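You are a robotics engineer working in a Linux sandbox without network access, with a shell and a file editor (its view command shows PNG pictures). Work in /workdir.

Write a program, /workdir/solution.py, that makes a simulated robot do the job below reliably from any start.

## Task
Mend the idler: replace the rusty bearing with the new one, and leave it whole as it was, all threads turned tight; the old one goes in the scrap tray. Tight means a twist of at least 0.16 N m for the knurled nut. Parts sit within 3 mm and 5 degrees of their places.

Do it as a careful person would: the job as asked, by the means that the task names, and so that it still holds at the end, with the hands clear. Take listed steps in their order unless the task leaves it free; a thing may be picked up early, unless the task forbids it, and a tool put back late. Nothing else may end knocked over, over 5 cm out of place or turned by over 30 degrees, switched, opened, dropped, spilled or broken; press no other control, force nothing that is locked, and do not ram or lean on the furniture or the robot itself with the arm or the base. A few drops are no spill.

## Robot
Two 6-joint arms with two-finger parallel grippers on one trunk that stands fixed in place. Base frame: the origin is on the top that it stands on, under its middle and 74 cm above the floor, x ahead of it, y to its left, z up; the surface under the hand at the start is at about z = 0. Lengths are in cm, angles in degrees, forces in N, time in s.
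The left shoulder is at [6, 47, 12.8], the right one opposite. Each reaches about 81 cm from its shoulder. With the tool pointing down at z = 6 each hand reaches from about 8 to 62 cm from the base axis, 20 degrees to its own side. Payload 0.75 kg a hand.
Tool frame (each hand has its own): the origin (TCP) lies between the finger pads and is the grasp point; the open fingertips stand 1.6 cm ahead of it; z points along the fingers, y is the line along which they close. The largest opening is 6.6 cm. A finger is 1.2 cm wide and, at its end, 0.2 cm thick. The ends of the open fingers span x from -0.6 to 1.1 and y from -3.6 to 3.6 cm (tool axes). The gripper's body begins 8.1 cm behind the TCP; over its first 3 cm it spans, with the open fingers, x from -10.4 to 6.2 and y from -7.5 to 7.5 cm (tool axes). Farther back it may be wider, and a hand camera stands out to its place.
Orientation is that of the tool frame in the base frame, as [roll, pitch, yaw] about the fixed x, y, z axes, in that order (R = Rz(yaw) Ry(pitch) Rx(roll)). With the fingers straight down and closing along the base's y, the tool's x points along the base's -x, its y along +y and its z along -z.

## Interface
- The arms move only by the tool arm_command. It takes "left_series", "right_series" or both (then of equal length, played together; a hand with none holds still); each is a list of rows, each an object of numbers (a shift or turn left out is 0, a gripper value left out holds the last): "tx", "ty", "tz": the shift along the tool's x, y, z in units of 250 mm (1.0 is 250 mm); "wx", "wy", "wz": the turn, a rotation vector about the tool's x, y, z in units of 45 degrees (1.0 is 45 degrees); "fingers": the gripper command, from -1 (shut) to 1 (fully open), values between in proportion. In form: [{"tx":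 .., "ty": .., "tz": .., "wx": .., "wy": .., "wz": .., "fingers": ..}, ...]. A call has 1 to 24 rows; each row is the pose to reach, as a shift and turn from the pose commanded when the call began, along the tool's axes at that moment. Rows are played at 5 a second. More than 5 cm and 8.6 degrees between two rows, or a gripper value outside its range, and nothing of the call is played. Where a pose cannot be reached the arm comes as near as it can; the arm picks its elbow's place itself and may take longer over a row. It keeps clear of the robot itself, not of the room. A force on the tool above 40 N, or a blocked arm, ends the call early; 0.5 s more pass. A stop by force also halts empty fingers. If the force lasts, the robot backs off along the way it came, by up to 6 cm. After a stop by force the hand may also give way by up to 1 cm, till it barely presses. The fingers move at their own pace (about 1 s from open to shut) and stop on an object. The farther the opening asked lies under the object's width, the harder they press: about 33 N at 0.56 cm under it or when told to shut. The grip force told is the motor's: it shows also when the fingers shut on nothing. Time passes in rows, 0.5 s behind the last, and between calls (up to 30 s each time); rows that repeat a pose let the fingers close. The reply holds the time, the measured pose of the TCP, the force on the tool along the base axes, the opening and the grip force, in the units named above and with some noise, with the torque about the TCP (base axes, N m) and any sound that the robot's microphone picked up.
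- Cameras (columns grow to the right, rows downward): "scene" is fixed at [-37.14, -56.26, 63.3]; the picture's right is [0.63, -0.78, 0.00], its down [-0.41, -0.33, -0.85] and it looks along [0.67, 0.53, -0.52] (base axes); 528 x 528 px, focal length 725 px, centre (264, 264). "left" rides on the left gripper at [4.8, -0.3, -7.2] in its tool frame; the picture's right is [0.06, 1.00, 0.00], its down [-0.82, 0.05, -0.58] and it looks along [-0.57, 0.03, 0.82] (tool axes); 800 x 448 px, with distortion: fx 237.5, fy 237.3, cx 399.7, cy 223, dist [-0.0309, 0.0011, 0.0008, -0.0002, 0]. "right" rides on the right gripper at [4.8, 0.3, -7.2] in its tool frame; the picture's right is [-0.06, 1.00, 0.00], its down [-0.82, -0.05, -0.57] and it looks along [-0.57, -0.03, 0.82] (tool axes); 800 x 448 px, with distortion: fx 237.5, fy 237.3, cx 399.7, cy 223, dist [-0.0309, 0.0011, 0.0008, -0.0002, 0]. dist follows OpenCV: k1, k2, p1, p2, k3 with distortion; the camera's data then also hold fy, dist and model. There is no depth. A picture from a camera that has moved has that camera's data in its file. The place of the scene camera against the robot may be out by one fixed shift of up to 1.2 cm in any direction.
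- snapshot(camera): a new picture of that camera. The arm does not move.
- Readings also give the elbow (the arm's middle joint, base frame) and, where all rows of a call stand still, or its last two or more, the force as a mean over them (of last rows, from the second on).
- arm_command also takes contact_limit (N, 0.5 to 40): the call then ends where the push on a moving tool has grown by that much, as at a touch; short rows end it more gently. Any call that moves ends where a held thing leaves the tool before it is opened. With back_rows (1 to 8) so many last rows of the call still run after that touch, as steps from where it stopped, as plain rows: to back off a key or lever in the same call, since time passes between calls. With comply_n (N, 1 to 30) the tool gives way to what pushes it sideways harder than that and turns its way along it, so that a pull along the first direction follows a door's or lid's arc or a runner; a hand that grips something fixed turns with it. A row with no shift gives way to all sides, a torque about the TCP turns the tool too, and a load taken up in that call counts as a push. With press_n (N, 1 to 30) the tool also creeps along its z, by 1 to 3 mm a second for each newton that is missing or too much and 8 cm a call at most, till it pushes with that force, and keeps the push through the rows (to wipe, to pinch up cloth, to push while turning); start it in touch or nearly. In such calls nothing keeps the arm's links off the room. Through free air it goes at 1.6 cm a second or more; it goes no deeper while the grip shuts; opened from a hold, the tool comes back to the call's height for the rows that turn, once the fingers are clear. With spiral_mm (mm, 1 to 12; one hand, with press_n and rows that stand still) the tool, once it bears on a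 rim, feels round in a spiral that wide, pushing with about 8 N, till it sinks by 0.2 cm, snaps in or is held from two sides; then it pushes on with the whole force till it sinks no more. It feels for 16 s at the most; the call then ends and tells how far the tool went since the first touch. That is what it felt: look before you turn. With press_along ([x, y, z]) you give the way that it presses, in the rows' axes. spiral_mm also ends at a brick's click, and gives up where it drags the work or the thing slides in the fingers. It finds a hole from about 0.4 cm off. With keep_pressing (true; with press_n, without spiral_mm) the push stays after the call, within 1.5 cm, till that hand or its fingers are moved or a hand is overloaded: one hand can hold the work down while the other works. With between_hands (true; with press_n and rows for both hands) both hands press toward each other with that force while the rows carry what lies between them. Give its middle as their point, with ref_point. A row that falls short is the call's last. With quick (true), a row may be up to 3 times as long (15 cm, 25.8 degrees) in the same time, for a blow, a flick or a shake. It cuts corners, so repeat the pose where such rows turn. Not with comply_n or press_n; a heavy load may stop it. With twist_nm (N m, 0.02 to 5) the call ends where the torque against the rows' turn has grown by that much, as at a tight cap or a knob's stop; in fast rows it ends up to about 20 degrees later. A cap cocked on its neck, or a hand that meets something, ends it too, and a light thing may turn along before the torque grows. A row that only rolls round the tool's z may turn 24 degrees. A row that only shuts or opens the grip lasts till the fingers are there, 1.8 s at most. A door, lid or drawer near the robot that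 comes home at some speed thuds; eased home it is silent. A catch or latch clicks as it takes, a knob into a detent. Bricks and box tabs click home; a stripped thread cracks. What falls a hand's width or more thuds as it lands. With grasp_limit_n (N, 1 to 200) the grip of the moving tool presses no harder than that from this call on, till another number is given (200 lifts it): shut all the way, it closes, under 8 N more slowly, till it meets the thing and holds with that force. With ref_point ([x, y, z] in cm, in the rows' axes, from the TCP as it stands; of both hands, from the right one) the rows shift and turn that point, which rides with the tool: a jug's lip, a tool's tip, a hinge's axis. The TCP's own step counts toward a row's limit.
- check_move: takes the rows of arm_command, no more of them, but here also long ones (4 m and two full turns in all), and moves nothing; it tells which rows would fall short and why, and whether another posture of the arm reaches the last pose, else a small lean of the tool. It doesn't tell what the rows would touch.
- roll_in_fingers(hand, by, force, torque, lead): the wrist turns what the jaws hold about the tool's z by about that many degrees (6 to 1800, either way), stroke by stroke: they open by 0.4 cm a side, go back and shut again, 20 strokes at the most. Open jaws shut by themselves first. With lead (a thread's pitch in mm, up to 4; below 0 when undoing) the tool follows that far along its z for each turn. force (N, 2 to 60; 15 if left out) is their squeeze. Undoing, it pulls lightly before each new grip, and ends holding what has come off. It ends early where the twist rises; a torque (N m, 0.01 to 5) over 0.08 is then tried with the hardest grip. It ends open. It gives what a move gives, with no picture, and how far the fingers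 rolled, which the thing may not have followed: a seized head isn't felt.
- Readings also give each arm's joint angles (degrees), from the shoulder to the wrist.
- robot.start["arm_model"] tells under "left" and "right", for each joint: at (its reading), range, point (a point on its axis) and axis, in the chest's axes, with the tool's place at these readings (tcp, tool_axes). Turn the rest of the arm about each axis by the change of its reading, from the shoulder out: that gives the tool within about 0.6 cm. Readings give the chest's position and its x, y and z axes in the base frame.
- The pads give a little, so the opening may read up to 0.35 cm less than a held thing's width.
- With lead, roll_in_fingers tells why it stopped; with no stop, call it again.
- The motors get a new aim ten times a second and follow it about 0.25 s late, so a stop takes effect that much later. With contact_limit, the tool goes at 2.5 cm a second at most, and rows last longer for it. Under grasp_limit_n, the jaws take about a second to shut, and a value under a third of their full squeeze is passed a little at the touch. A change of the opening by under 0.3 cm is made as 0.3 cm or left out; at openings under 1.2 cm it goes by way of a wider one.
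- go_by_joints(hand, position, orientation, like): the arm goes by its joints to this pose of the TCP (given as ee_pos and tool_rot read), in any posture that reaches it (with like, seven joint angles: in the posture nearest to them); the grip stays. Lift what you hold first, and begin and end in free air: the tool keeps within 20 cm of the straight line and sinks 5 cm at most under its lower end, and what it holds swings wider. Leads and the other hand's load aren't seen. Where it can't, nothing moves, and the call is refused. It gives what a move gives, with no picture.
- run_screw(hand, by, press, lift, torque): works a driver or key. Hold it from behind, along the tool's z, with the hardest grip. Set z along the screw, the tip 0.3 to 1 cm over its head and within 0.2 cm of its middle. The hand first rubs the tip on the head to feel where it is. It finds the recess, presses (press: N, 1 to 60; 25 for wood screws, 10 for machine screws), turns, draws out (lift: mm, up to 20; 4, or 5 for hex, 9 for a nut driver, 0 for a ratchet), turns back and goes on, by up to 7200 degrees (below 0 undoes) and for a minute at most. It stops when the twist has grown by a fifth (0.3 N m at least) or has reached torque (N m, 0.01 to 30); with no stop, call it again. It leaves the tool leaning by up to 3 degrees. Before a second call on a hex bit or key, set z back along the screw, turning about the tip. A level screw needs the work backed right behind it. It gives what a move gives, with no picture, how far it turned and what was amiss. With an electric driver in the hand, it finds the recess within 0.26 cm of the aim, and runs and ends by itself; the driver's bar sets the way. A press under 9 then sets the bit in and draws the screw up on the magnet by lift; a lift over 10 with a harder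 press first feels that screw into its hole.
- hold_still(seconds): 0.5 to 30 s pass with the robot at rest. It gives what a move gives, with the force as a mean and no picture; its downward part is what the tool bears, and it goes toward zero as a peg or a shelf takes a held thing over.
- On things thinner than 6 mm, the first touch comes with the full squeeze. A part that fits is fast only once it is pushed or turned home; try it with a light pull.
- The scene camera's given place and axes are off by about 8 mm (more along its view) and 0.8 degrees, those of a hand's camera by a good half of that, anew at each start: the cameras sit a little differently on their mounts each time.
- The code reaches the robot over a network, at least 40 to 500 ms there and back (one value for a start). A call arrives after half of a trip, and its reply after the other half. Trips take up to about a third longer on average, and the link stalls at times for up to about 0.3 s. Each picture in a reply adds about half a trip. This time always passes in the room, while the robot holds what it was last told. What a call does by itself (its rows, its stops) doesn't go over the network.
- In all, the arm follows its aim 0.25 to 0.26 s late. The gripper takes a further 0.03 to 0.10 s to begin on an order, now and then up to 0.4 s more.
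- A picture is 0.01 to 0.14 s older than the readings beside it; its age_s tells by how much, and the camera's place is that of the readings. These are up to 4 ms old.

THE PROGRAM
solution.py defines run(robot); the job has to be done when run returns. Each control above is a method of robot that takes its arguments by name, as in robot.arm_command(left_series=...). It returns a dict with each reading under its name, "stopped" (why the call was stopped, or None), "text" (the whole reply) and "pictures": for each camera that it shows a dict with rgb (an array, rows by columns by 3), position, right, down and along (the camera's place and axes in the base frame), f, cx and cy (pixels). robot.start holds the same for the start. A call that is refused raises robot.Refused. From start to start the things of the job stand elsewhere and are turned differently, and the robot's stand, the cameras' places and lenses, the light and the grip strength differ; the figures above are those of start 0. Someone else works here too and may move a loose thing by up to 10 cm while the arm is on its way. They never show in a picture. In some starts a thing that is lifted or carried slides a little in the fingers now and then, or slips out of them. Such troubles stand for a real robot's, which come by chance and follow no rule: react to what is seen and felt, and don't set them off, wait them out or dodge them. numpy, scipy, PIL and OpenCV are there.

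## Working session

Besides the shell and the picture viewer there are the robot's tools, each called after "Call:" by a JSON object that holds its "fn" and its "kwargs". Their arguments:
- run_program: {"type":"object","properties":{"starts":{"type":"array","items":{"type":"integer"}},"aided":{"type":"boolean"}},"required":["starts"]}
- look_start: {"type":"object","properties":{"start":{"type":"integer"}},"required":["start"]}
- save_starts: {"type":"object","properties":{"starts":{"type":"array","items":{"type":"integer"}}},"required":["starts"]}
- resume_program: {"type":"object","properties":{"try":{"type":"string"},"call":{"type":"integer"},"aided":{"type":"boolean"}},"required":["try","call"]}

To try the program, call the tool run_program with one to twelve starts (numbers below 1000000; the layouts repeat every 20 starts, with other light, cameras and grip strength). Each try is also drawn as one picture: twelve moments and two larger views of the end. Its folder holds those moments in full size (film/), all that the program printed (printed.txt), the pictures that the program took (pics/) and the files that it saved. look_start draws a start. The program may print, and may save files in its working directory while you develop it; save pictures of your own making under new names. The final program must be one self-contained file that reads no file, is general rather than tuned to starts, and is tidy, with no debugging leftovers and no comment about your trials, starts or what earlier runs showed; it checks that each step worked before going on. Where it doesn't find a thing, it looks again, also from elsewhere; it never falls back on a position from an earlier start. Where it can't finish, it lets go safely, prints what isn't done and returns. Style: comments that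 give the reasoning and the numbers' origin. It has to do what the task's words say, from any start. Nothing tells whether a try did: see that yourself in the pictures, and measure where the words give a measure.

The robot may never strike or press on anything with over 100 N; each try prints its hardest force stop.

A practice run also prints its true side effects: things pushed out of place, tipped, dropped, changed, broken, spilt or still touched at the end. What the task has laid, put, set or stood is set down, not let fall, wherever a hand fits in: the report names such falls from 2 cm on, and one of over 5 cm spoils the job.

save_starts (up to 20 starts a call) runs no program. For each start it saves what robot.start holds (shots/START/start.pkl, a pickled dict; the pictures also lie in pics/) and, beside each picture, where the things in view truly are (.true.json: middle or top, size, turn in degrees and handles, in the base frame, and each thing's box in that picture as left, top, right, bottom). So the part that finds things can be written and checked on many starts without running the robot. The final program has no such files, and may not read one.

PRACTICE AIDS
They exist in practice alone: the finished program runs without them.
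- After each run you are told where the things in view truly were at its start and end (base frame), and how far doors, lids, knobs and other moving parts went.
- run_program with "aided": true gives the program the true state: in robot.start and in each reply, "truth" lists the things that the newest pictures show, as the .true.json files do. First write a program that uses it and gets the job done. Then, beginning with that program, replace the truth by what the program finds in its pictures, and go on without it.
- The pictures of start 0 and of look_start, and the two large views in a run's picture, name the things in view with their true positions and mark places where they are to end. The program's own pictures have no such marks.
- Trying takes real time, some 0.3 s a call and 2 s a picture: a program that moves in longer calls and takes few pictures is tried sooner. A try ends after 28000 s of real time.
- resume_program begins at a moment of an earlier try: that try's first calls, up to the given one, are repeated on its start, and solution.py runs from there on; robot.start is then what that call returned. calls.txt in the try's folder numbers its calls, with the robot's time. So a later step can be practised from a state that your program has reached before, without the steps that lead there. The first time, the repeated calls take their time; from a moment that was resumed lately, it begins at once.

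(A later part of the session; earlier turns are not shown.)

Call:
{"fn": "run_program", "kwargs": {"starts": [0,2,5,7,9,10,13,14,16,17,18,19], "aided": true}}

```text
start 0: the program ran to its end; ended at 73 s after 37 calls; force stops 0; side effects: none; picture: runs/016_start0/film.png
truly, at the start (base frame, cm): idler bracket middle [22.5, -7.5, 5.5], turned -139.0 degrees; new bearing middle [33.2, 19.4, 1.1], turned -25.0 degrees; step pulley middle [22.5, -7.5, 6.4], turned -139.0 degrees; flanged bush middle [22.5, -7.5, 8.4], turned -139.0 degrees; end washer middle [22.5, -7.5, 9.9], turned -139.0 degrees; knurled nut middle [22.5, -7.5, 10.9], turned -139.0 degrees; scrap top [28.3, -32.2, 0.4], turned -126.0 degrees; scrap tray middle [28.3, -32.2, 1.3], turned -126.0 degrees; spares board middle [28.1, 24.3, 0.8], turned -98.0 degrees; pulley leaflet middle [48.4, -5.3, 13.3], turned -92.0 degrees
truly, at the end (base frame, cm): idler bracket middle [22.5, -7.5, 5.5], turned -139.0 degrees; new bearing middle [35.0, 10.7, 0.6], turned -63.0 degrees; step pulley middle [22.5, -7.5, 6.4], turned -139.0 degrees; flanged bush middle [22.5, -7.5, 8.4], turned -139.0 degrees; end washer middle [22.5, -7.5, 9.9], turned -139.0 degrees; knurled nut middle [22.5, -7.5, 10.9], turned -139.0 degrees; scrap top [28.3, -32.2, 0.4], turned -126.0 degrees; scrap tray middle [28.3, -32.2, 1.3], turned -126.0 degrees; spares board middle [28.1, 24.3, 0.8], turned -98.0 degrees
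  fingers left 0.98 [ 4.3   0.14 -6.8 ]
  fingers left 0.95 [ 4.3   0.14 -6.8 ]
  fingers right 1.0 [ 5.25  0.56 -7.98]
  fingers right 0.98 [ 5.24  0.56 -7.98]
  locate left True 138 0.99 shift [-0.18 -0.29  0.11 -2.98 -1.13 -1.6 ]
  locate left True 129 0.95 shift [ 0.18  0.16 -0.07  0.29 -0.08 -0.05]
  locate left True 119 0.97 shift [-0.19  0.06  0.04  0.24  0.2   0.13]
left [-0.25  0.04  0.02  2.89 -1.1  -2.07 -0.08 -0.15 -0.    0.24 -0.01 -0.02 -0.01 -0.02 -0.02 -0.04 -0.97  0.69  0.51] bracket err [1.18 0.11 0.  ]
  locate right True 146 0.96 shift [-0.41  0.08  0.39  1.45 -1.4  -0.41]
  locate right True 130 0.96 shift [-0.06 -0.05 -0.11 -0.23  0.15 -0.05]
right [ 0.14  0.22  0.22 -1.48 -1.69  0.64 -0.04 -0.17  0.    0.2  -0.01 -0.01  0.02  0.02 -0.01  0.03 -0.43  0.45 -1.04] bracket err [ 0.62 -0.06  0.  ]

start 2: the program ran to its end; ended at 66 s after 37 calls; force stops 0; side effects: none; picture: runs/016_start2/film.png
truly, at the start (base frame, cm): idler bracket middle [19.1, -6.1, 5.5], turned -112.0 degrees; new bearing middle [27.9, 32.7, 1.5], turned 116.0 degrees; step pulley middle [19.1, -6.1, 6.4], turned -112.0 degrees; end washer middle [19.1, -6.1, 9.9], turned -112.0 degrees; knurled nut middle [19.1, -6.1, 10.9], turned -112.0 degrees; scrap top [23.8, -25.4, 0.4], turned -63.0 degrees; scrap tray middle [23.8, -25.4, 1.3], turned -63.0 degrees; spares board middle [27.3, 38.4, 0.8], turned -67.0 degrees; pulley leaflet middle [45.4, 4.1, 13.3], turned -94.0 degrees
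truly, at the end (base frame, cm): idler bracket middle [19.1, -6.1, 5.5], turned -112.0 degrees; new bearing middle [27.9, 32.7, 1.5], turned 116.0 degrees; step pulley middle [19.1, -6.1, 6.4], turned -112.0 degrees; flanged bush middle [19.1, -6.1, 8.4], turned -112.0 degrees; end washer middle [19.1, -6.1, 9.9], turned -112.0 degrees; knurled nut middle [19.1, -6.1, 10.9], turned -112.0 degrees; rusty bearing middle [19.1, -6.1, 3.4], turned -112.0 degrees; scrap top [23.8, -25.4, 0.4], turned -63.0 degrees; spares board middle [27.3, 38.4, 0.8], turned -67.0 degrees; scrap tray middle [23.8, -25.4, 1.3], turned -63.0 degrees
  fingers left 0.8 [ 4.4   0.1  -7.07]
  fingers left 0.82 [ 4.41  0.11 -7.05]
  fingers right 0.96 [ 5.23  0.6  -7.19]
  fingers right 1.0 [ 5.23  0.6  -7.19]
  locate left True 127 0.93 shift [-0.39  0.04  0.02 -2.89 -0.64  1.47]
  locate left True 129 0.93 shift [ 0.12  0.04  0.07 -0.17 -0.04  0.06]
left [-0.21  0.11 -0.01  3.03 -0.6   0.7  -0.14 -0.31  0.    0.15  0.01  0.02  0.01  0.   -0.   -0.04 -0.67  0.86  1.06] bracket err [1.04 0.3  0.  ]
  locate right True 150 0.96 shift [-0.06 -0.01  0.31  1.51 -0.71 -0.65]
  locate right True 123 1.0 shift [-0.1   0.11 -0.01  0.19 -0.08 -0.03]
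right [ 0.16  0.16  0.11 -1.85 -0.58 -0.94 -0.2  -0.13 -0.    0.21  0.02  0.04  0.    0.01 -0.01  0.01 -0.    0.59  0.26] bracket err [ 0.55 -0.22  0.  ]

start 5: the program ran to its end; ended at 61 s after 37 calls; force stops 0; side effects: none; picture: runs/016_start5/film.png
truly, at the start (base frame, cm): idler bracket middle [41.0, 4.7, 5.5], turned -57.0 degrees; new bearing middle [38.3, 35.3, 1.5], turned -165.0 degrees; step pulley middle [41.0, 4.7, 6.4], turned -57.0 degrees; flanged bush middle [41.0, 4.7, 8.4], turned -57.0 degrees; end washer middle [41.0, 4.7, 9.9], turned -57.0 degrees; knurled nut middle [41.0, 4.7, 10.9], turned -57.0 degrees; scrap top [42.2, -27.1, 0.4], turned -122.0 degrees; scrap tray middle [42.2, -27.1, 1.3], turned -122.0 degrees; pulley leaflet middle [62.3, 1.2, 13.3], turned -87.0 degrees; spares board middle [38.6, 37.6, 0.8], turned -123.0 degrees
truly, at the end (base frame, cm): idler bracket middle [41.0, 4.7, 5.5], turned -57.0 degrees; new bearing middle [38.3, 35.3, 1.5], turned -165.0 degrees; step pulley middle [41.0, 4.7, 6.4], turned -57.0 degrees; flanged bush middle [41.0, 4.7, 8.4], turned -57.0 degrees; end washer middle [41.0, 4.7, 9.9], turned -57.0 degrees; knurled nut middle [41.0, 4.7, 10.9], turned -57.0 degrees; scrap top [42.2, -27.1, 0.4], turned -122.0 degrees; spares board middle [38.6, 37.6, 0.8], turned -123.0 degrees; scrap tray middle [42.2, -27.1, 1.3], turned -122.0 degrees
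  fingers left 0.95 [ 4.63 -0.02 -6.98]
  fingers left 0.99 [ 4.63 -0.02 -6.98]
  fingers right 0.96 [ 5.16  0.36 -7.24]
  fingers right 0.94 [ 5.16  0.35 -7.24]
  locate left True 138 1.0 shift [-0.31 -0.72 -0.09  1.65 -4.41  2.53]
  locate left True 116 0.89 shift [-0.09 -0.3  -0.06 -0.35  0.36 -0.03]
left [-0.35  0.02 -0.17 -1.57 -3.83  1.6  -0.27 -0.12  0.    0.13 -0.05  0.01  0.04  0.01  0.05 -0.06  1.01  0.2   0.41] bracket err [ 0.72 -0.74  0.  ]
  locate right True 137 1.0 shift [-0.16  0.36  0.23  1.21 -0.99  1.47]
  locate right True 110 0.92 shift [-0.13 -0.11 -0.02 -0.62  0.38 -0.06]
  locate right True 120 0.9 shift [ 0.16 -0.17  0.03 -0.38 -0.23 -0.01]
right [ 0.09  0.16  0.08 -1.06 -0.97  1.27 -0.16 -0.37  0.    0.22  0.01 -0.03 -0.02  0.03 -0.03 -0.    0.34  0.39  0.22] bracket err [ 0.52 -0.07  0.  ]

start 7: the program ran to its end; ended at 72 s after 37 calls; force stops 0; side effects: none; picture: runs/016_start7/film.png
truly, at the start (base frame, cm): idler bracket middle [5.5, 20.3, 5.5], turned -63.0 degrees; new bearing middle [26.2, 31.4, 1.1], turned 180.0 degrees; step pulley middle [5.5, 20.3, 6.4], turned -63.0 degrees; flanged bush middle [5.5, 20.3, 8.4], turned -63.0 degrees; end washer middle [5.5, 20.3, 9.9], turned -63.0 degrees; knurled nut middle [5.5, 20.3, 10.9], turned -63.0 degrees; scrap top [25.5, -21.4, 0.4], turned -65.0 degrees; spares board middle [24.5, 39.2, 0.8], turned -69.0 degrees; pulley leaflet middle [46.7, 4.0, 13.3], turned -88.0 degrees; scrap tray middle [25.5, -21.4, 1.3], turned -65.0 degrees
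truly, at the end (base frame, cm): idler bracket middle [5.5, 20.3, 5.5], turned -63.0 degrees; new bearing middle [26.2, 31.4, 1.1], turned 180.0 degrees; step pulley middle [5.5, 20.3, 6.4], turned -63.0 degrees; flanged bush middle [5.5, 20.3, 8.4], turned -63.0 degrees; end washer middle [5.5, 20.3, 9.9], turned -63.0 degrees; knurled nut middle [5.5, 20.3, 10.9], turned -63.0 degrees; scrap top [25.5, -21.4, 0.4], turned -65.0 degrees; spares board middle [24.5, 39.2, 0.8], turned -69.0 degrees; scrap tray middle [25.5, -21.4, 1.3], turned -65.0 degrees
  fingers left 1.0 [ 5.69  0.27 -7.71]
  fingers left 0.91 [ 5.69  0.27 -7.73]
  fingers right 0.64 [ 4.36  0.09 -6.99]
  fingers right 0.76 [ 4.37  0.09 -6.95]
  locate left True 133 0.88 shift [ 0.01  0.25  0.59 -0.95  0.82 -1.72]
  locate left True 123 0.92 shift [ 0.12  0.02 -0.08 -0.11  0.05 -0.05]
  locate left True 128 0.93 shift [ 0.17  0.14 -0.12  0.07 -0.3   0.04]
left [ 0.04  0.49  0.45  0.71 -0.18 -0.93 -0.09 -0.04 -0.    0.19  0.05  0.03  0.08  0.01 -0.   -0.02  0.   -0.14 -0.7 ] bracket err [-0.12 -0.07  0.  ]
  locate right True 111 0.9 shift [-0.81  0.07  0.67  3.99 -0.01  2.13]
  locate right True 116 1.0 shift [-0.29 -0.19  0.54 -0.41  0.86  0.14]
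  locate right True 113 0.93 shift [ 0.19 -0.03 -0.   -0.14  0.11 -0.03]
right [ 0.33  0.56  0.38 -4.21 -1.5   2.96  0.18  0.18  0.01  0.15  0.01 -0.05 -0.05 -0.06 -0.03 -0.01  0.94  1.22 -0.28] bracket err [ 1.51 -0.29  0.  ]

start 9: the program ran to its end; ended at 77 s after 37 calls; force stops 0; side effects: none; picture: runs/016_start9/film.png
truly, at the start (base frame, cm): idler bracket middle [27.1, 15.8, 5.5], turned -76.0 degrees; new bearing middle [26.1, 34.3, 1.1], turned 41.0 degrees; step pulley middle [27.1, 15.8, 6.4], turned -76.0 degrees; flanged bush middle [27.1, 15.8, 8.4], turned -76.0 degrees; end washer middle [27.1, 15.8, 9.9], turned -76.0 degrees; knurled nut middle [27.1, 15.8, 10.9], turned -76.0 degrees; scrap top [25.8, -20.1, 0.4], turned -112.0 degrees; pulley leaflet middle [47.0, 11.0, 13.3], turned -93.0 degrees; spares board middle [28.0, 42.4, 0.8], turned -87.0 degrees; scrap tray middle [25.8, -20.1, 1.3], turned -112.0 degrees
truly, at the end (base frame, cm): idler bracket middle [27.1, 15.8, 5.5], turned -76.0 degrees; new bearing middle [26.1, 34.3, 1.1], turned 41.0 degrees; step pulley middle [27.1, 15.8, 6.4], turned -76.0 degrees; flanged bush middle [27.1, 15.8, 8.4], turned -76.0 degrees; end washer middle [27.1, 15.8, 9.9], turned -76.0 degrees; knurled nut middle [27.1, 15.8, 10.9], turned -76.0 degrees; scrap top [25.8, -20.1, 0.4], turned -112.0 degrees; spares board middle [28.0, 42.4, 0.8], turned -87.0 degrees; scrap tray middle [25.8, -20.1, 1.3], turned -112.0 degrees; pulley leaflet middle [47.0, 11.0, 13.3], turned -93.0 degrees
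  fingers left 0.98 [ 5.75 -0.31 -7.71]
  fingers left 0.99 [ 5.75 -0.31 -7.72]
  fingers right 0.99 [ 5.41 -0.07 -7.72]
  fingers right 0.98 [ 5.41 -0.07 -7.73]
  locate left True 141 0.95 shift [-0.2   1.    0.43 -4.68  1.63  4.06]
  locate left True 131 0.96 shift [-0.17 -0.17 -0.08 -0.59  0.25 -0.05]
  locate left True 105 0.85 shift [ 0.11  0.05  0.01 -0.15 -0.25 -0.01]
left [-0.36  0.41  0.27  4.73  1.38  2.35 -0.22 -0.07  0.01  0.21  0.04  0.02  0.    0.01 -0.04  0.01 -0.99  0.38  1.48] bracket err [0.12 1.05 0.  ]
  locate right True 113 0.91 shift [-0.17  0.31 -0.26 -1.68 -0.71 -0.87]
  locate right True 113 0.97 shift [ 0.39  0.22  0.01  0.92 -0.15 -0.06]
  locate right True 115 0.88 shift [-0.18  0.12  0.11  0.26  0.11  0.04]
right [-0.06 -0.   -0.09  1.34 -1.01 -1.41 -0.3   0.11 -0.    0.15  0.01  0.03 -0.02  0.01  0.02  0.01 -0.38  0.06  0.4 ] bracket err [-0.03  0.38  0.  ]

start 10: the program crashed; ended at 60 s after 36 calls; force stops 0; side effects: none; picture: runs/016_start10/film.png
truly, at the start (base frame, cm): idler bracket middle [26.4, 3.2, 5.5], turned -101.0 degrees; new bearing middle [24.0, 37.5, 1.2], turned 123.0 degrees; step pulley middle [26.4, 3.2, 6.4], turned -101.0 degrees; flanged bush middle [26.4, 3.2, 8.4], turned -101.0 degrees; end washer middle [26.4, 3.2, 9.9], turned -101.0 degrees; knurled nut middle [26.4, 3.2, 10.9], turned -101.0 degrees; scrap top [39.4, -20.9, 0.4], turned -62.0 degrees; pulley leaflet middle [52.5, 16.0, 13.3], turned -83.0 degrees; scrap tray middle [39.4, -20.9, 1.3], turned -62.0 degrees; spares board middle [28.1, 42.1, 0.8], turned -64.0 degrees
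truly, at the end (base frame, cm): idler bracket middle [26.4, 3.2, 5.5], turned -101.0 degrees; new bearing middle [24.0, 37.5, 1.2], turned 123.0 degrees; step pulley middle [26.4, 3.2, 6.4], turned -101.0 degrees; flanged bush middle [26.4, 3.2, 8.4], turned -101.0 degrees; end washer middle [26.4, 3.2, 9.9], turned -101.0 degrees; knurled nut middle [26.4, 3.2, 10.9], turned -101.0 degrees; rusty bearing middle [26.4, 3.2, 3.4], turned -101.0 degrees; scrap top [39.4, -20.9, 0.4], turned -62.0 degrees; scrap tray middle [39.4, -20.9, 1.3], turned -62.0 degrees; spares board middle [28.1, 42.1, 0.8], turned -64.0 degrees; pulley leaflet middle [52.5, 16.0, 13.3], turned -83.0 degrees
  fingers left 0.96 [ 4.62 -0.21 -7.02]
  fingers left 0.96 [ 4.62 -0.2  -7.01]
  fingers right 1.0 [ 4.57  0.13 -7.79]
  fingers right 1.0 [ 4.57  0.13 -7.8 ]
  locate left True 143 1.0 shift [-1.09 -1.34 -0.   -1.14 -3.93 -4.  ]
  locate left True 130 0.93 shift [ 0.09  0.11 -0.04 -0.16 -0.12  0.06]
  locate left True 125 0.99 shift [-0.04  0.16  0.03  0.02 -0.19  0.09]
left [-0.16  0.02 -0.06  1.06 -3.97 -1.37 -0.02 -0.29 -0.    0.18  0.06 -0.01 -0.01 -0.02 -0.04 -0.04 -0.35  1.47 -2.54] bracket err [1.51 0.06 0.  ]
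  locate right True 141 1.0 shift [ 0.44  0.09  0.03 -2.68 -0.64 -0.67]
  locate right True 123 1.0 shift [ 0.11  0.07 -0.1  -0.11  0.09  0.1 ]
  locate right True 124 0.97 shift [-0.16  0.17 -0.04  0.42  0.12 -0.02]
right [-0.18 -0.06  0.06  2.63 -0.18 -2.16 -0.02 -0.32 -0.    0.15 -0.    0.02  0.02 -0.02 -0.    0.   -0.55 -0.75  1.82] bracket err [-0.63  0.68  0.  ]
Traceback (most recent call last):
  File "solution.py", line 384, in run
    a.move(shifted(a.tool(),[0,0,12]),3); a.move(T(down(180),[28,SH[h][1],28]),3)
    ~~~~~~^^^^^^^^^^^^^^^^^^^^^^^^^^^^^^
  File "solution.py", line 264, in move
    return s.play([s.joints_for(between(A,goal,k)) for k in ks],**kw)
           ~~~~~~^^^^^^^^^^^^^^^^^^^^^^^^^^^^^^^^^^^^^^^^^^^^^^^^^^^^
  File "solution.py", line 253, in play
    stop=s.send(qcs+[qc]*hold,**kw)
  File "solution.py", line 241, in send
    s.take(s.robot.arm_command(**{s.side+'_series':[row(A,fk(s.side,q),**f) for q in part]},**kw)); s.qc=part[-1]
           ~~~~~~~~~~~~~~~~~~~^^^^^^^^^^^^^^^^^^^^^^^^^^^^^^^^^^^^^^^^^^^^^^^^^^^^^^^^^^^^^^^^^^^
Refused: row 1 steps farther than a row can; nothing moved

start 13: the program crashed; ended at 78 s after 36 calls; force stops 0; side effects: none; picture: runs/016_start13/film.png
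truly, at the start (base frame, cm): idler bracket middle [14.5, 0.5, 5.5], turned -76.0 degrees; new bearing middle [36.7, 40.4, 1.5], turned 136.0 degrees; step pulley middle [14.5, 0.5, 6.4], turned -76.0 degrees; end washer middle [14.5, 0.5, 9.9], turned -76.0 degrees; knurled nut middle [14.5, 0.5, 10.9], turned -76.0 degrees; scrap top [39.0, -12.8, 0.4], turned -101.0 degrees; scrap tray middle [39.0, -12.8, 1.3], turned -101.0 degrees; pulley leaflet middle [55.2, 22.5, 13.3], turned -88.0 degrees; spares board middle [33.2, 39.0, 0.8], turned -57.0 degrees
truly, at the end (base frame, cm): idler bracket middle [14.5, 0.5, 5.5], turned -76.0 degrees; new bearing middle [36.7, 40.4, 1.5], turned 136.0 degrees; step pulley middle [14.5, 0.5, 6.4], turned -76.0 degrees; end washer middle [14.5, 0.5, 9.9], turned -76.0 degrees; knurled nut middle [14.5, 0.5, 10.9], turned -76.0 degrees; rusty bearing middle [14.5, 0.5, 3.4], turned -76.0 degrees; scrap top [39.0, -12.8, 0.4], turned -101.0 degrees; scrap tray middle [39.0, -12.8, 1.3], turned -101.0 degrees; spares board middle [33.2, 39.0, 0.8], turned -57.0 degrees; pulley leaflet middle [55.2, 22.5, 13.3], turned -88.0 degrees
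  fingers left 0.8 [ 4.57 -0.24 -7.04]
  fingers left 0.82 [ 4.57 -0.24 -7.03]
  fingers right 0.99 [ 4.39  0.34 -7.13]
  fingers right 0.99 [ 4.39  0.34 -7.13]
  locate left True 152 0.97 shift [ 0.32  0.14  0.26  0.02 -0.01 -2.88]
  locate left True 133 0.99 shift [-0.11  0.18 -0.07  0.26  0.05 -0.  ]
left [ 0.09  0.15  0.07 -0.13  0.06 -1.6   0.02  0.04 -0.    0.17  0.02 -0.03  0.02  0.01  0.01 -0.01  0.11 -0.3  -1.15] bracket err [-0.27 -0.18  0.  ]
  locate right True 151 1.0 shift [ 0.78  0.46  0.12 -4.14 -0.71  0.44]
right [-0.22  0.05  0.09  3.89 -0.11 -0.9  -0.26 -0.4  -0.    0.17  0.02  0.01  0.01 -0.   -0.03 -0.02 -1.01 -0.57  1.84] bracket err [-0.8   0.84  0.  ]
Traceback (most recent call last):
  File "solution.py", line 384, in run
    a.move(shifted(a.tool(),[0,0,12]),3); a.move(T(down(180),[28,SH[h][1],28]),3)
    ~~~~~~^^^^^^^^^^^^^^^^^^^^^^^^^^^^^^
  File "solution.py", line 264, in move
    return s.play([s.joints_for(between(A,goal,k)) for k in ks],**kw)
           ~~~~~~^^^^^^^^^^^^^^^^^^^^^^^^^^^^^^^^^^^^^^^^^^^^^^^^^^^^
  File "solution.py", line 253, in play
    stop=s.send(qcs+[qc]*hold,**kw)
  File "solution.py", line 241, in send
    s.take(s.robot.arm_command(**{s.side+'_series':[row(A,fk(s.side,q),**f) for q in part]},**kw)); s.qc=part[-1]
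           ~~~~~~~~~~~~~~~~~~~^^^^^^^^^^^^^^^^^^^^^^^^^^^^^^^^^^^^^^^^^^^^^^^^^^^^^^^^^^^^^^^^^^^
Refused: row 1 steps farther than a row can; nothing moved

start 14: the program ran to its end; ended at 65 s after 37 calls; force stops 0; side effects: none; picture: runs/016_start14/film.png
truly, at the start (base frame, cm): idler bracket middle [12.7, 17.8, 5.5], turned -93.0 degrees; new bearing middle [26.8, 27.8, 1.5], turned 9.0 degrees; step pulley middle [12.7, 17.8, 6.4], turned -93.0 degrees; flanged bush middle [12.7, 17.8, 8.4], turned -93.0 degrees; end washer middle [12.7, 17.8, 9.9], turned -93.0 degrees; knurled nut middle [12.7, 17.8, 10.9], turned -93.0 degrees; scrap top [16.7, -29.8, 0.4], turned -92.0 degrees; spares board middle [26.6, 35.3, 0.8], turned -117.0 degrees; scrap tray middle [16.7, -29.8, 1.3], turned -92.0 degrees
truly, at the end (base frame, cm): idler bracket middle [12.7, 17.8, 5.5], turned -93.0 degrees; new bearing middle [26.8, 27.8, 1.5], turned 9.0 degrees; step pulley middle [12.7, 17.8, 6.4], turned -93.0 degrees; flanged bush middle [12.7, 17.8, 8.4], turned -93.0 degrees; end washer middle [12.7, 17.8, 9.9], turned -93.0 degrees; knurled nut middle [12.7, 17.8, 10.9], turned -93.0 degrees; scrap top [16.7, -29.8, 0.4], turned -92.0 degrees; spares board middle [26.6, 35.3, 0.8], turned -117.0 degrees; scrap tray middle [16.7, -29.8, 1.3], turned -92.0 degrees
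  fingers left 0.94 [ 4.91 -0.25 -8.26]
  fingers left 0.91 [ 4.91 -0.25 -8.27]
  fingers right 0.98 [ 4.4   0.39 -6.79]
  fingers right 1.0 [ 4.4   0.39 -6.79]
  locate left True 140 0.93 shift [ 0.51  1.1   0.3  -2.35  1.96 -1.5 ]
  locate left True 122 0.95 shift [ 0.11 -0.05 -0.07 -0.28  0.24  0.01]
  locate left True 111 0.9 shift [-0.12  0.01  0.09  0.13  0.16 -0.13]
left [-0.02  0.29  0.33  2.41  1.84 -2.03 -0.25 -0.27 -0.    0.17 -0.02 -0.01 -0.04  0.02  0.    0.06 -0.33 -0.16  0.52] bracket err [-0.14  0.34  0.  ]
  locate right True 135 0.99 shift [-0.09  0.33  0.02  0.39 -1.19  2.28]
  locate right True 119 1.0 shift [-0.23 -0.21  0.12 -0.81  0.69  0.02]
right [ 0.07  0.11 -0.25 -0.58 -0.71  2.28 -0.34 -0.18  0.    0.14 -0.01  0.    0.03  0.03 -0.01 -0.05 -0.17  0.37  0.18] bracket err [0.38 0.15 0.  ]

start 16: the program ran to its end; ended at 65 s after 37 calls; force stops 0; side effects: none; picture: runs/016_start16/film.png
truly, at the start (base frame, cm): idler bracket middle [15.0, -5.7, 5.5], turned -137.0 degrees; new bearing middle [25.0, 35.5, 1.0], turned -164.0 degrees; step pulley middle [15.0, -5.7, 6.4], turned -137.0 degrees; flanged bush middle [15.0, -5.7, 8.4], turned -137.0 degrees; end washer middle [15.0, -5.7, 9.9], turned -137.0 degrees; knurled nut middle [15.0, -5.7, 10.9], turned -137.0 degrees; scrap top [25.7, -26.3, 0.4], turned -91.0 degrees; spares board middle [33.4, 32.3, 0.8], turned -66.0 degrees; scrap tray middle [25.7, -26.3, 1.3], turned -91.0 degrees; pulley leaflet middle [48.4, -12.4, 13.3], turned -92.0 degrees
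truly, at the end (base frame, cm): idler bracket middle [15.0, -5.7, 5.5], turned -137.0 degrees; new bearing middle [25.0, 35.5, 1.0], turned -164.0 degrees; step pulley middle [15.0, -5.7, 6.4], turned -137.0 degrees; flanged bush middle [15.0, -5.7, 8.4], turned -137.0 degrees; end washer middle [15.0, -5.7, 9.9], turned -137.0 degrees; knurled nut middle [15.0, -5.7, 10.9], turned -137.0 degrees; rusty bearing middle [15.0, -5.7, 3.4], turned -137.0 degrees; scrap top [25.7, -26.3, 0.4], turned -91.0 degrees; spares board middle [33.4, 32.3, 0.8], turned -66.0 degrees; scrap tray middle [25.7, -26.3, 1.3], turned -91.0 degrees
  fingers left 0.99 [ 4.6  -0.55 -6.9 ]
  fingers left 1.0 [ 4.6  -0.55 -6.91]
  fingers right 0.96 [ 4.5   0.07 -6.98]
  fingers right 0.96 [ 4.5   0.07 -6.98]
  locate left True 124 0.9 shift [ 0.42  0.16  0.08 -0.13  1.03 -1.21]
  locate left True 115 0.91 shift [ 0.02  0.13 -0.02  0.21 -0.13  0.03]
left [ 0.09  0.05  0.06 -0.29  1.06 -0.88 -0.12 -0.06 -0.    0.14  0.03  0.    0.02 -0.01  0.02 -0.01  0.32 -0.23 -0.21] bracket err [-0.39 -0.05  0.  ]
  locate right True 147 1.0 shift [-0.02  0.83  0.14 -1.65 -1.25 -1.75]
  locate right True 139 1.0 shift [ 0.25 -0.08 -0.05 -0.32 -0.49  0.06]
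right [-0.05  0.11  0.12  2.21 -1.49 -0.73  0.12 -0.3  -0.    0.17  0.01 -0.02 -0.02 -0.01 -0.01  0.01 -0.47 -0.44 -0.93] bracket err [0.04 0.64 0.  ]

start 17: the program ran to its end; ended at 72 s after 37 calls; force stops 0; side effects: none; picture: runs/016_start17/film.png
truly, at the start (base frame, cm): idler bracket middle [16.6, 8.7, 5.5], turned -113.0 degrees; new bearing middle [29.5, 28.7, 1.1], turned 31.0 degrees; step pulley middle [16.6, 8.7, 6.4], turned -113.0 degrees; flanged bush middle [16.6, 8.7, 8.4], turned -113.0 degrees; end washer middle [16.6, 8.7, 9.9], turned -113.0 degrees; knurled nut middle [16.6, 8.7, 10.9], turned -113.0 degrees; scrap top [38.2, -28.5, 0.4], turned -85.0 degrees; spares board middle [35.2, 31.1, 0.8], turned -86.0 degrees; pulley leaflet middle [52.5, 10.6, 13.3], turned -91.0 degrees; scrap tray middle [38.2, -28.5, 1.3], turned -85.0 degrees
truly, at the end (base frame, cm): idler bracket middle [16.6, 8.7, 5.5], turned -113.0 degrees; new bearing middle [21.6, 34.3, 0.6], turned 4.0 degrees; step pulley middle [16.6, 8.7, 6.4], turned -113.0 degrees; flanged bush middle [16.6, 8.7, 8.4], turned -113.0 degrees; end washer middle [16.6, 8.7, 9.9], turned -113.0 degrees; knurled nut middle [16.6, 8.7, 10.9], turned -113.0 degrees; scrap top [38.2, -28.5, 0.4], turned -85.0 degrees; spares board middle [35.2, 31.1, 0.8], turned -86.0 degrees; scrap tray middle [38.2, -28.5, 1.3], turned -85.0 degrees
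  fingers left 0.96 [ 5.19  0.06 -7.76]
  fingers left 1.0 [ 5.19  0.06 -7.77]
  fingers right 0.78 [ 4.57  0.29 -6.99]
  fingers right 0.8 [ 4.58  0.29 -6.99]
  locate left True 123 0.85 shift [ 0.44 -0.36  0.25  1.22  0.67 -1.19]
  locate left True 107 0.77 shift [-0.1   0.14 -0.12  0.    0.3  -0.17]
  locate left True 123 0.99 shift [ 0.16  0.01 -0.04 -0.04 -0.3   0.07]
left [ 0.14  0.1   0.2  -1.64  0.38  0.57 -0.03 -0.14  0.    0.16  0.04  0.04  0.06 -0.02 -0.01 -0.01  0.55 -0.18 -1.7 ] bracket err [-0.39 -0.44  0.  ]
  locate right True 134 0.99 shift [-0.52  0.36  0.44  1.9  -1.69  1.07]
  locate right True 131 0.98 shift [-0.26 -0.12 -0.09 -0.46  0.31 -0.1 ]
  locate right True 118 0.95 shift [ 0.09 -0.12  0.03 -0.1  -0.03  0.04]
right [ 0.2   0.26  0.15 -1.75 -1.78  1.36  0.08 -0.21  0.    0.22  0.02 -0.03 -0.01  0.   -0.03 -0.01 -0.23  0.78 -0.25] bracket err [ 0.8  -0.09  0.  ]

start 18: the program ran to its end; ended at 62 s after 37 calls; force stops 0; side effects: none; picture: runs/016_start18/film.png
truly, at the start (base frame, cm): idler bracket middle [24.7, -1.2, 5.5], turned -115.0 degrees; new bearing middle [25.1, 44.0, 1.3], turned 8.0 degrees; step pulley middle [24.7, -1.2, 6.4], turned -115.0 degrees; flanged bush middle [24.7, -1.2, 8.4], turned -115.0 degrees; end washer middle [24.7, -1.2, 9.9], turned -115.0 degrees; knurled nut middle [24.7, -1.2, 10.9], turned -115.0 degrees; scrap top [31.1, -24.5, 0.4], turned -75.0 degrees; scrap tray middle [31.1, -24.5, 1.3], turned -75.0 degrees; pulley leaflet middle [49.3, 0.0, 13.3], turned -86.0 degrees; spares board middle [28.6, 37.5, 0.8], turned -69.0 degrees
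truly, at the end (base frame, cm): idler bracket middle [24.7, -1.2, 5.5], turned -115.0 degrees; new bearing middle [25.1, 44.0, 1.3], turned 8.0 degrees; step pulley middle [24.7, -1.2, 6.4], turned -115.0 degrees; flanged bush middle [24.7, -1.2, 8.4], turned -115.0 degrees; end washer middle [24.7, -1.2, 9.9], turned -115.0 degrees; knurled nut middle [24.7, -1.2, 10.9], turned -115.0 degrees; rusty bearing middle [24.7, -1.2, 3.4], turned -115.0 degrees; scrap top [31.1, -24.5, 0.4], turned -75.0 degrees; spares board middle [28.6, 37.5, 0.8], turned -69.0 degrees; scrap tray middle [31.1, -24.5, 1.3], turned -75.0 degrees
  fingers left 0.99 [ 5.18 -0.48 -7.27]
  fingers left 1.0 [ 5.18 -0.48 -7.27]
  fingers right 0.98 [ 4.75  0.41 -6.85]
  fingers right 0.98 [ 4.75  0.41 -6.84]
  locate left True 139 1.0 shift [-0.05  0.35  0.12 -2.78  0.85 -0.16]
left [-0.08  0.11  0.09  2.66  0.59  0.7  -0.01 -0.1   0.    0.16 -0.    0.01  0.01 -0.02  0.03 -0.02 -0.48  0.14 -0.37] bracket err [0.33 0.37 0.  ]
  locate right True 152 0.98 shift [ 0.3   0.58 -0.21 -2.62 -1.75 -2.08]
  locate right True 133 0.99 shift [-0.03 -0.27 -0.12 -0.74  0.27  0.05]
right [-0.06 -0.23 -0.14  3.05 -0.79  0.12 -0.32 -0.24  0.    0.14 -0.    0.01  0.01  0.01  0.02 -0.03 -0.41 -0.61 -1.61] bracket err [-0.38  0.63  0.  ]

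start 19: the program ran to its end; ended at 65 s after 37 calls; force stops 0; side effects: none; picture: runs/016_start19/film.png
truly, at the start (base frame, cm): idler bracket middle [32.6, 11.2, 5.5], turned -132.0 degrees; new bearing middle [33.8, 39.5, 1.5], turned -139.0 degrees; step pulley middle [32.6, 11.2, 6.4], turned -132.0 degrees; flanged bush middle [32.6, 11.2, 8.4], turned -132.0 degrees; end washer middle [32.6, 11.2, 9.9], turned -132.0 degrees; knurled nut middle [32.6, 11.2, 10.9], turned -132.0 degrees; scrap top [34.6, -28.9, 0.4], turned -61.0 degrees; spares board middle [31.9, 36.9, 0.8], turned -104.0 degrees; pulley leaflet middle [54.4, 9.7, 13.3], turned -90.0 degrees; scrap tray middle [34.6, -28.9, 1.3], turned -61.0 degrees
truly, at the end (base frame, cm): idler bracket middle [32.6, 11.2, 5.5], turned -132.0 degrees; new bearing middle [33.8, 39.5, 1.5], turned -139.0 degrees; step pulley middle [32.6, 11.2, 6.4], turned -132.0 degrees; flanged bush middle [32.6, 11.2, 8.4], turned -132.0 degrees; end washer middle [32.6, 11.2, 9.9], turned -132.0 degrees; knurled nut middle [32.6, 11.2, 10.9], turned -132.0 degrees; scrap top [34.6, -28.9, 0.4], turned -61.0 degrees; spares board middle [31.9, 36.9, 0.8], turned -104.0 degrees; scrap tray middle [34.6, -28.9, 1.3], turned -61.0 degrees
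  fingers left 0.75 [ 4.81 -0.71 -7.29]
  fingers left 0.75 [ 4.81 -0.71 -7.3 ]
  fingers right 1.0 [ 4.98  0.23 -7.5 ]
  fingers right 0.98 [ 4.98  0.23 -7.5 ]
  locate left True 139 0.97 shift [-0.24 -0.33  0.18 -1.32 -1.66 -0.66]
  locate left True 119 0.88 shift [-0.12  0.14 -0.02  0.03  0.07  0.05]
  locate left True 124 0.98 shift [-0.12 -0.06  0.09  0.08  0.12 -0.08]
left [-0.12  0.11  0.12  1.25 -1.72 -0.05  0.17 -0.3   0.    0.21 -0.01 -0.03 -0.05 -0.02  0.    0.04 -0.5   0.49 -0.61] bracket err [0.7  0.04 0.  ]
  locate right True 122 1.0 shift [ 1.22 -0.52 -0.51 -4.13  2.16  0.18]
  locate right True 132 1.0 shift [ 0.32  0.08 -0.15  0.34  0.09 -0.25]
  locate right True 118 1.0 shift [-0.26  0.08 -0.02  0.45  0.09  0.16]
right [-0.48 -0.22 -0.38  3.83  3.08 -0.64 -0.67 -0.09 -0.    0.1   0.03 -0.01  0.03  0.    0.01 -0.03  0.34 -1.69  0.4 ] bracket err [-1.48  0.87  0.  ]
```

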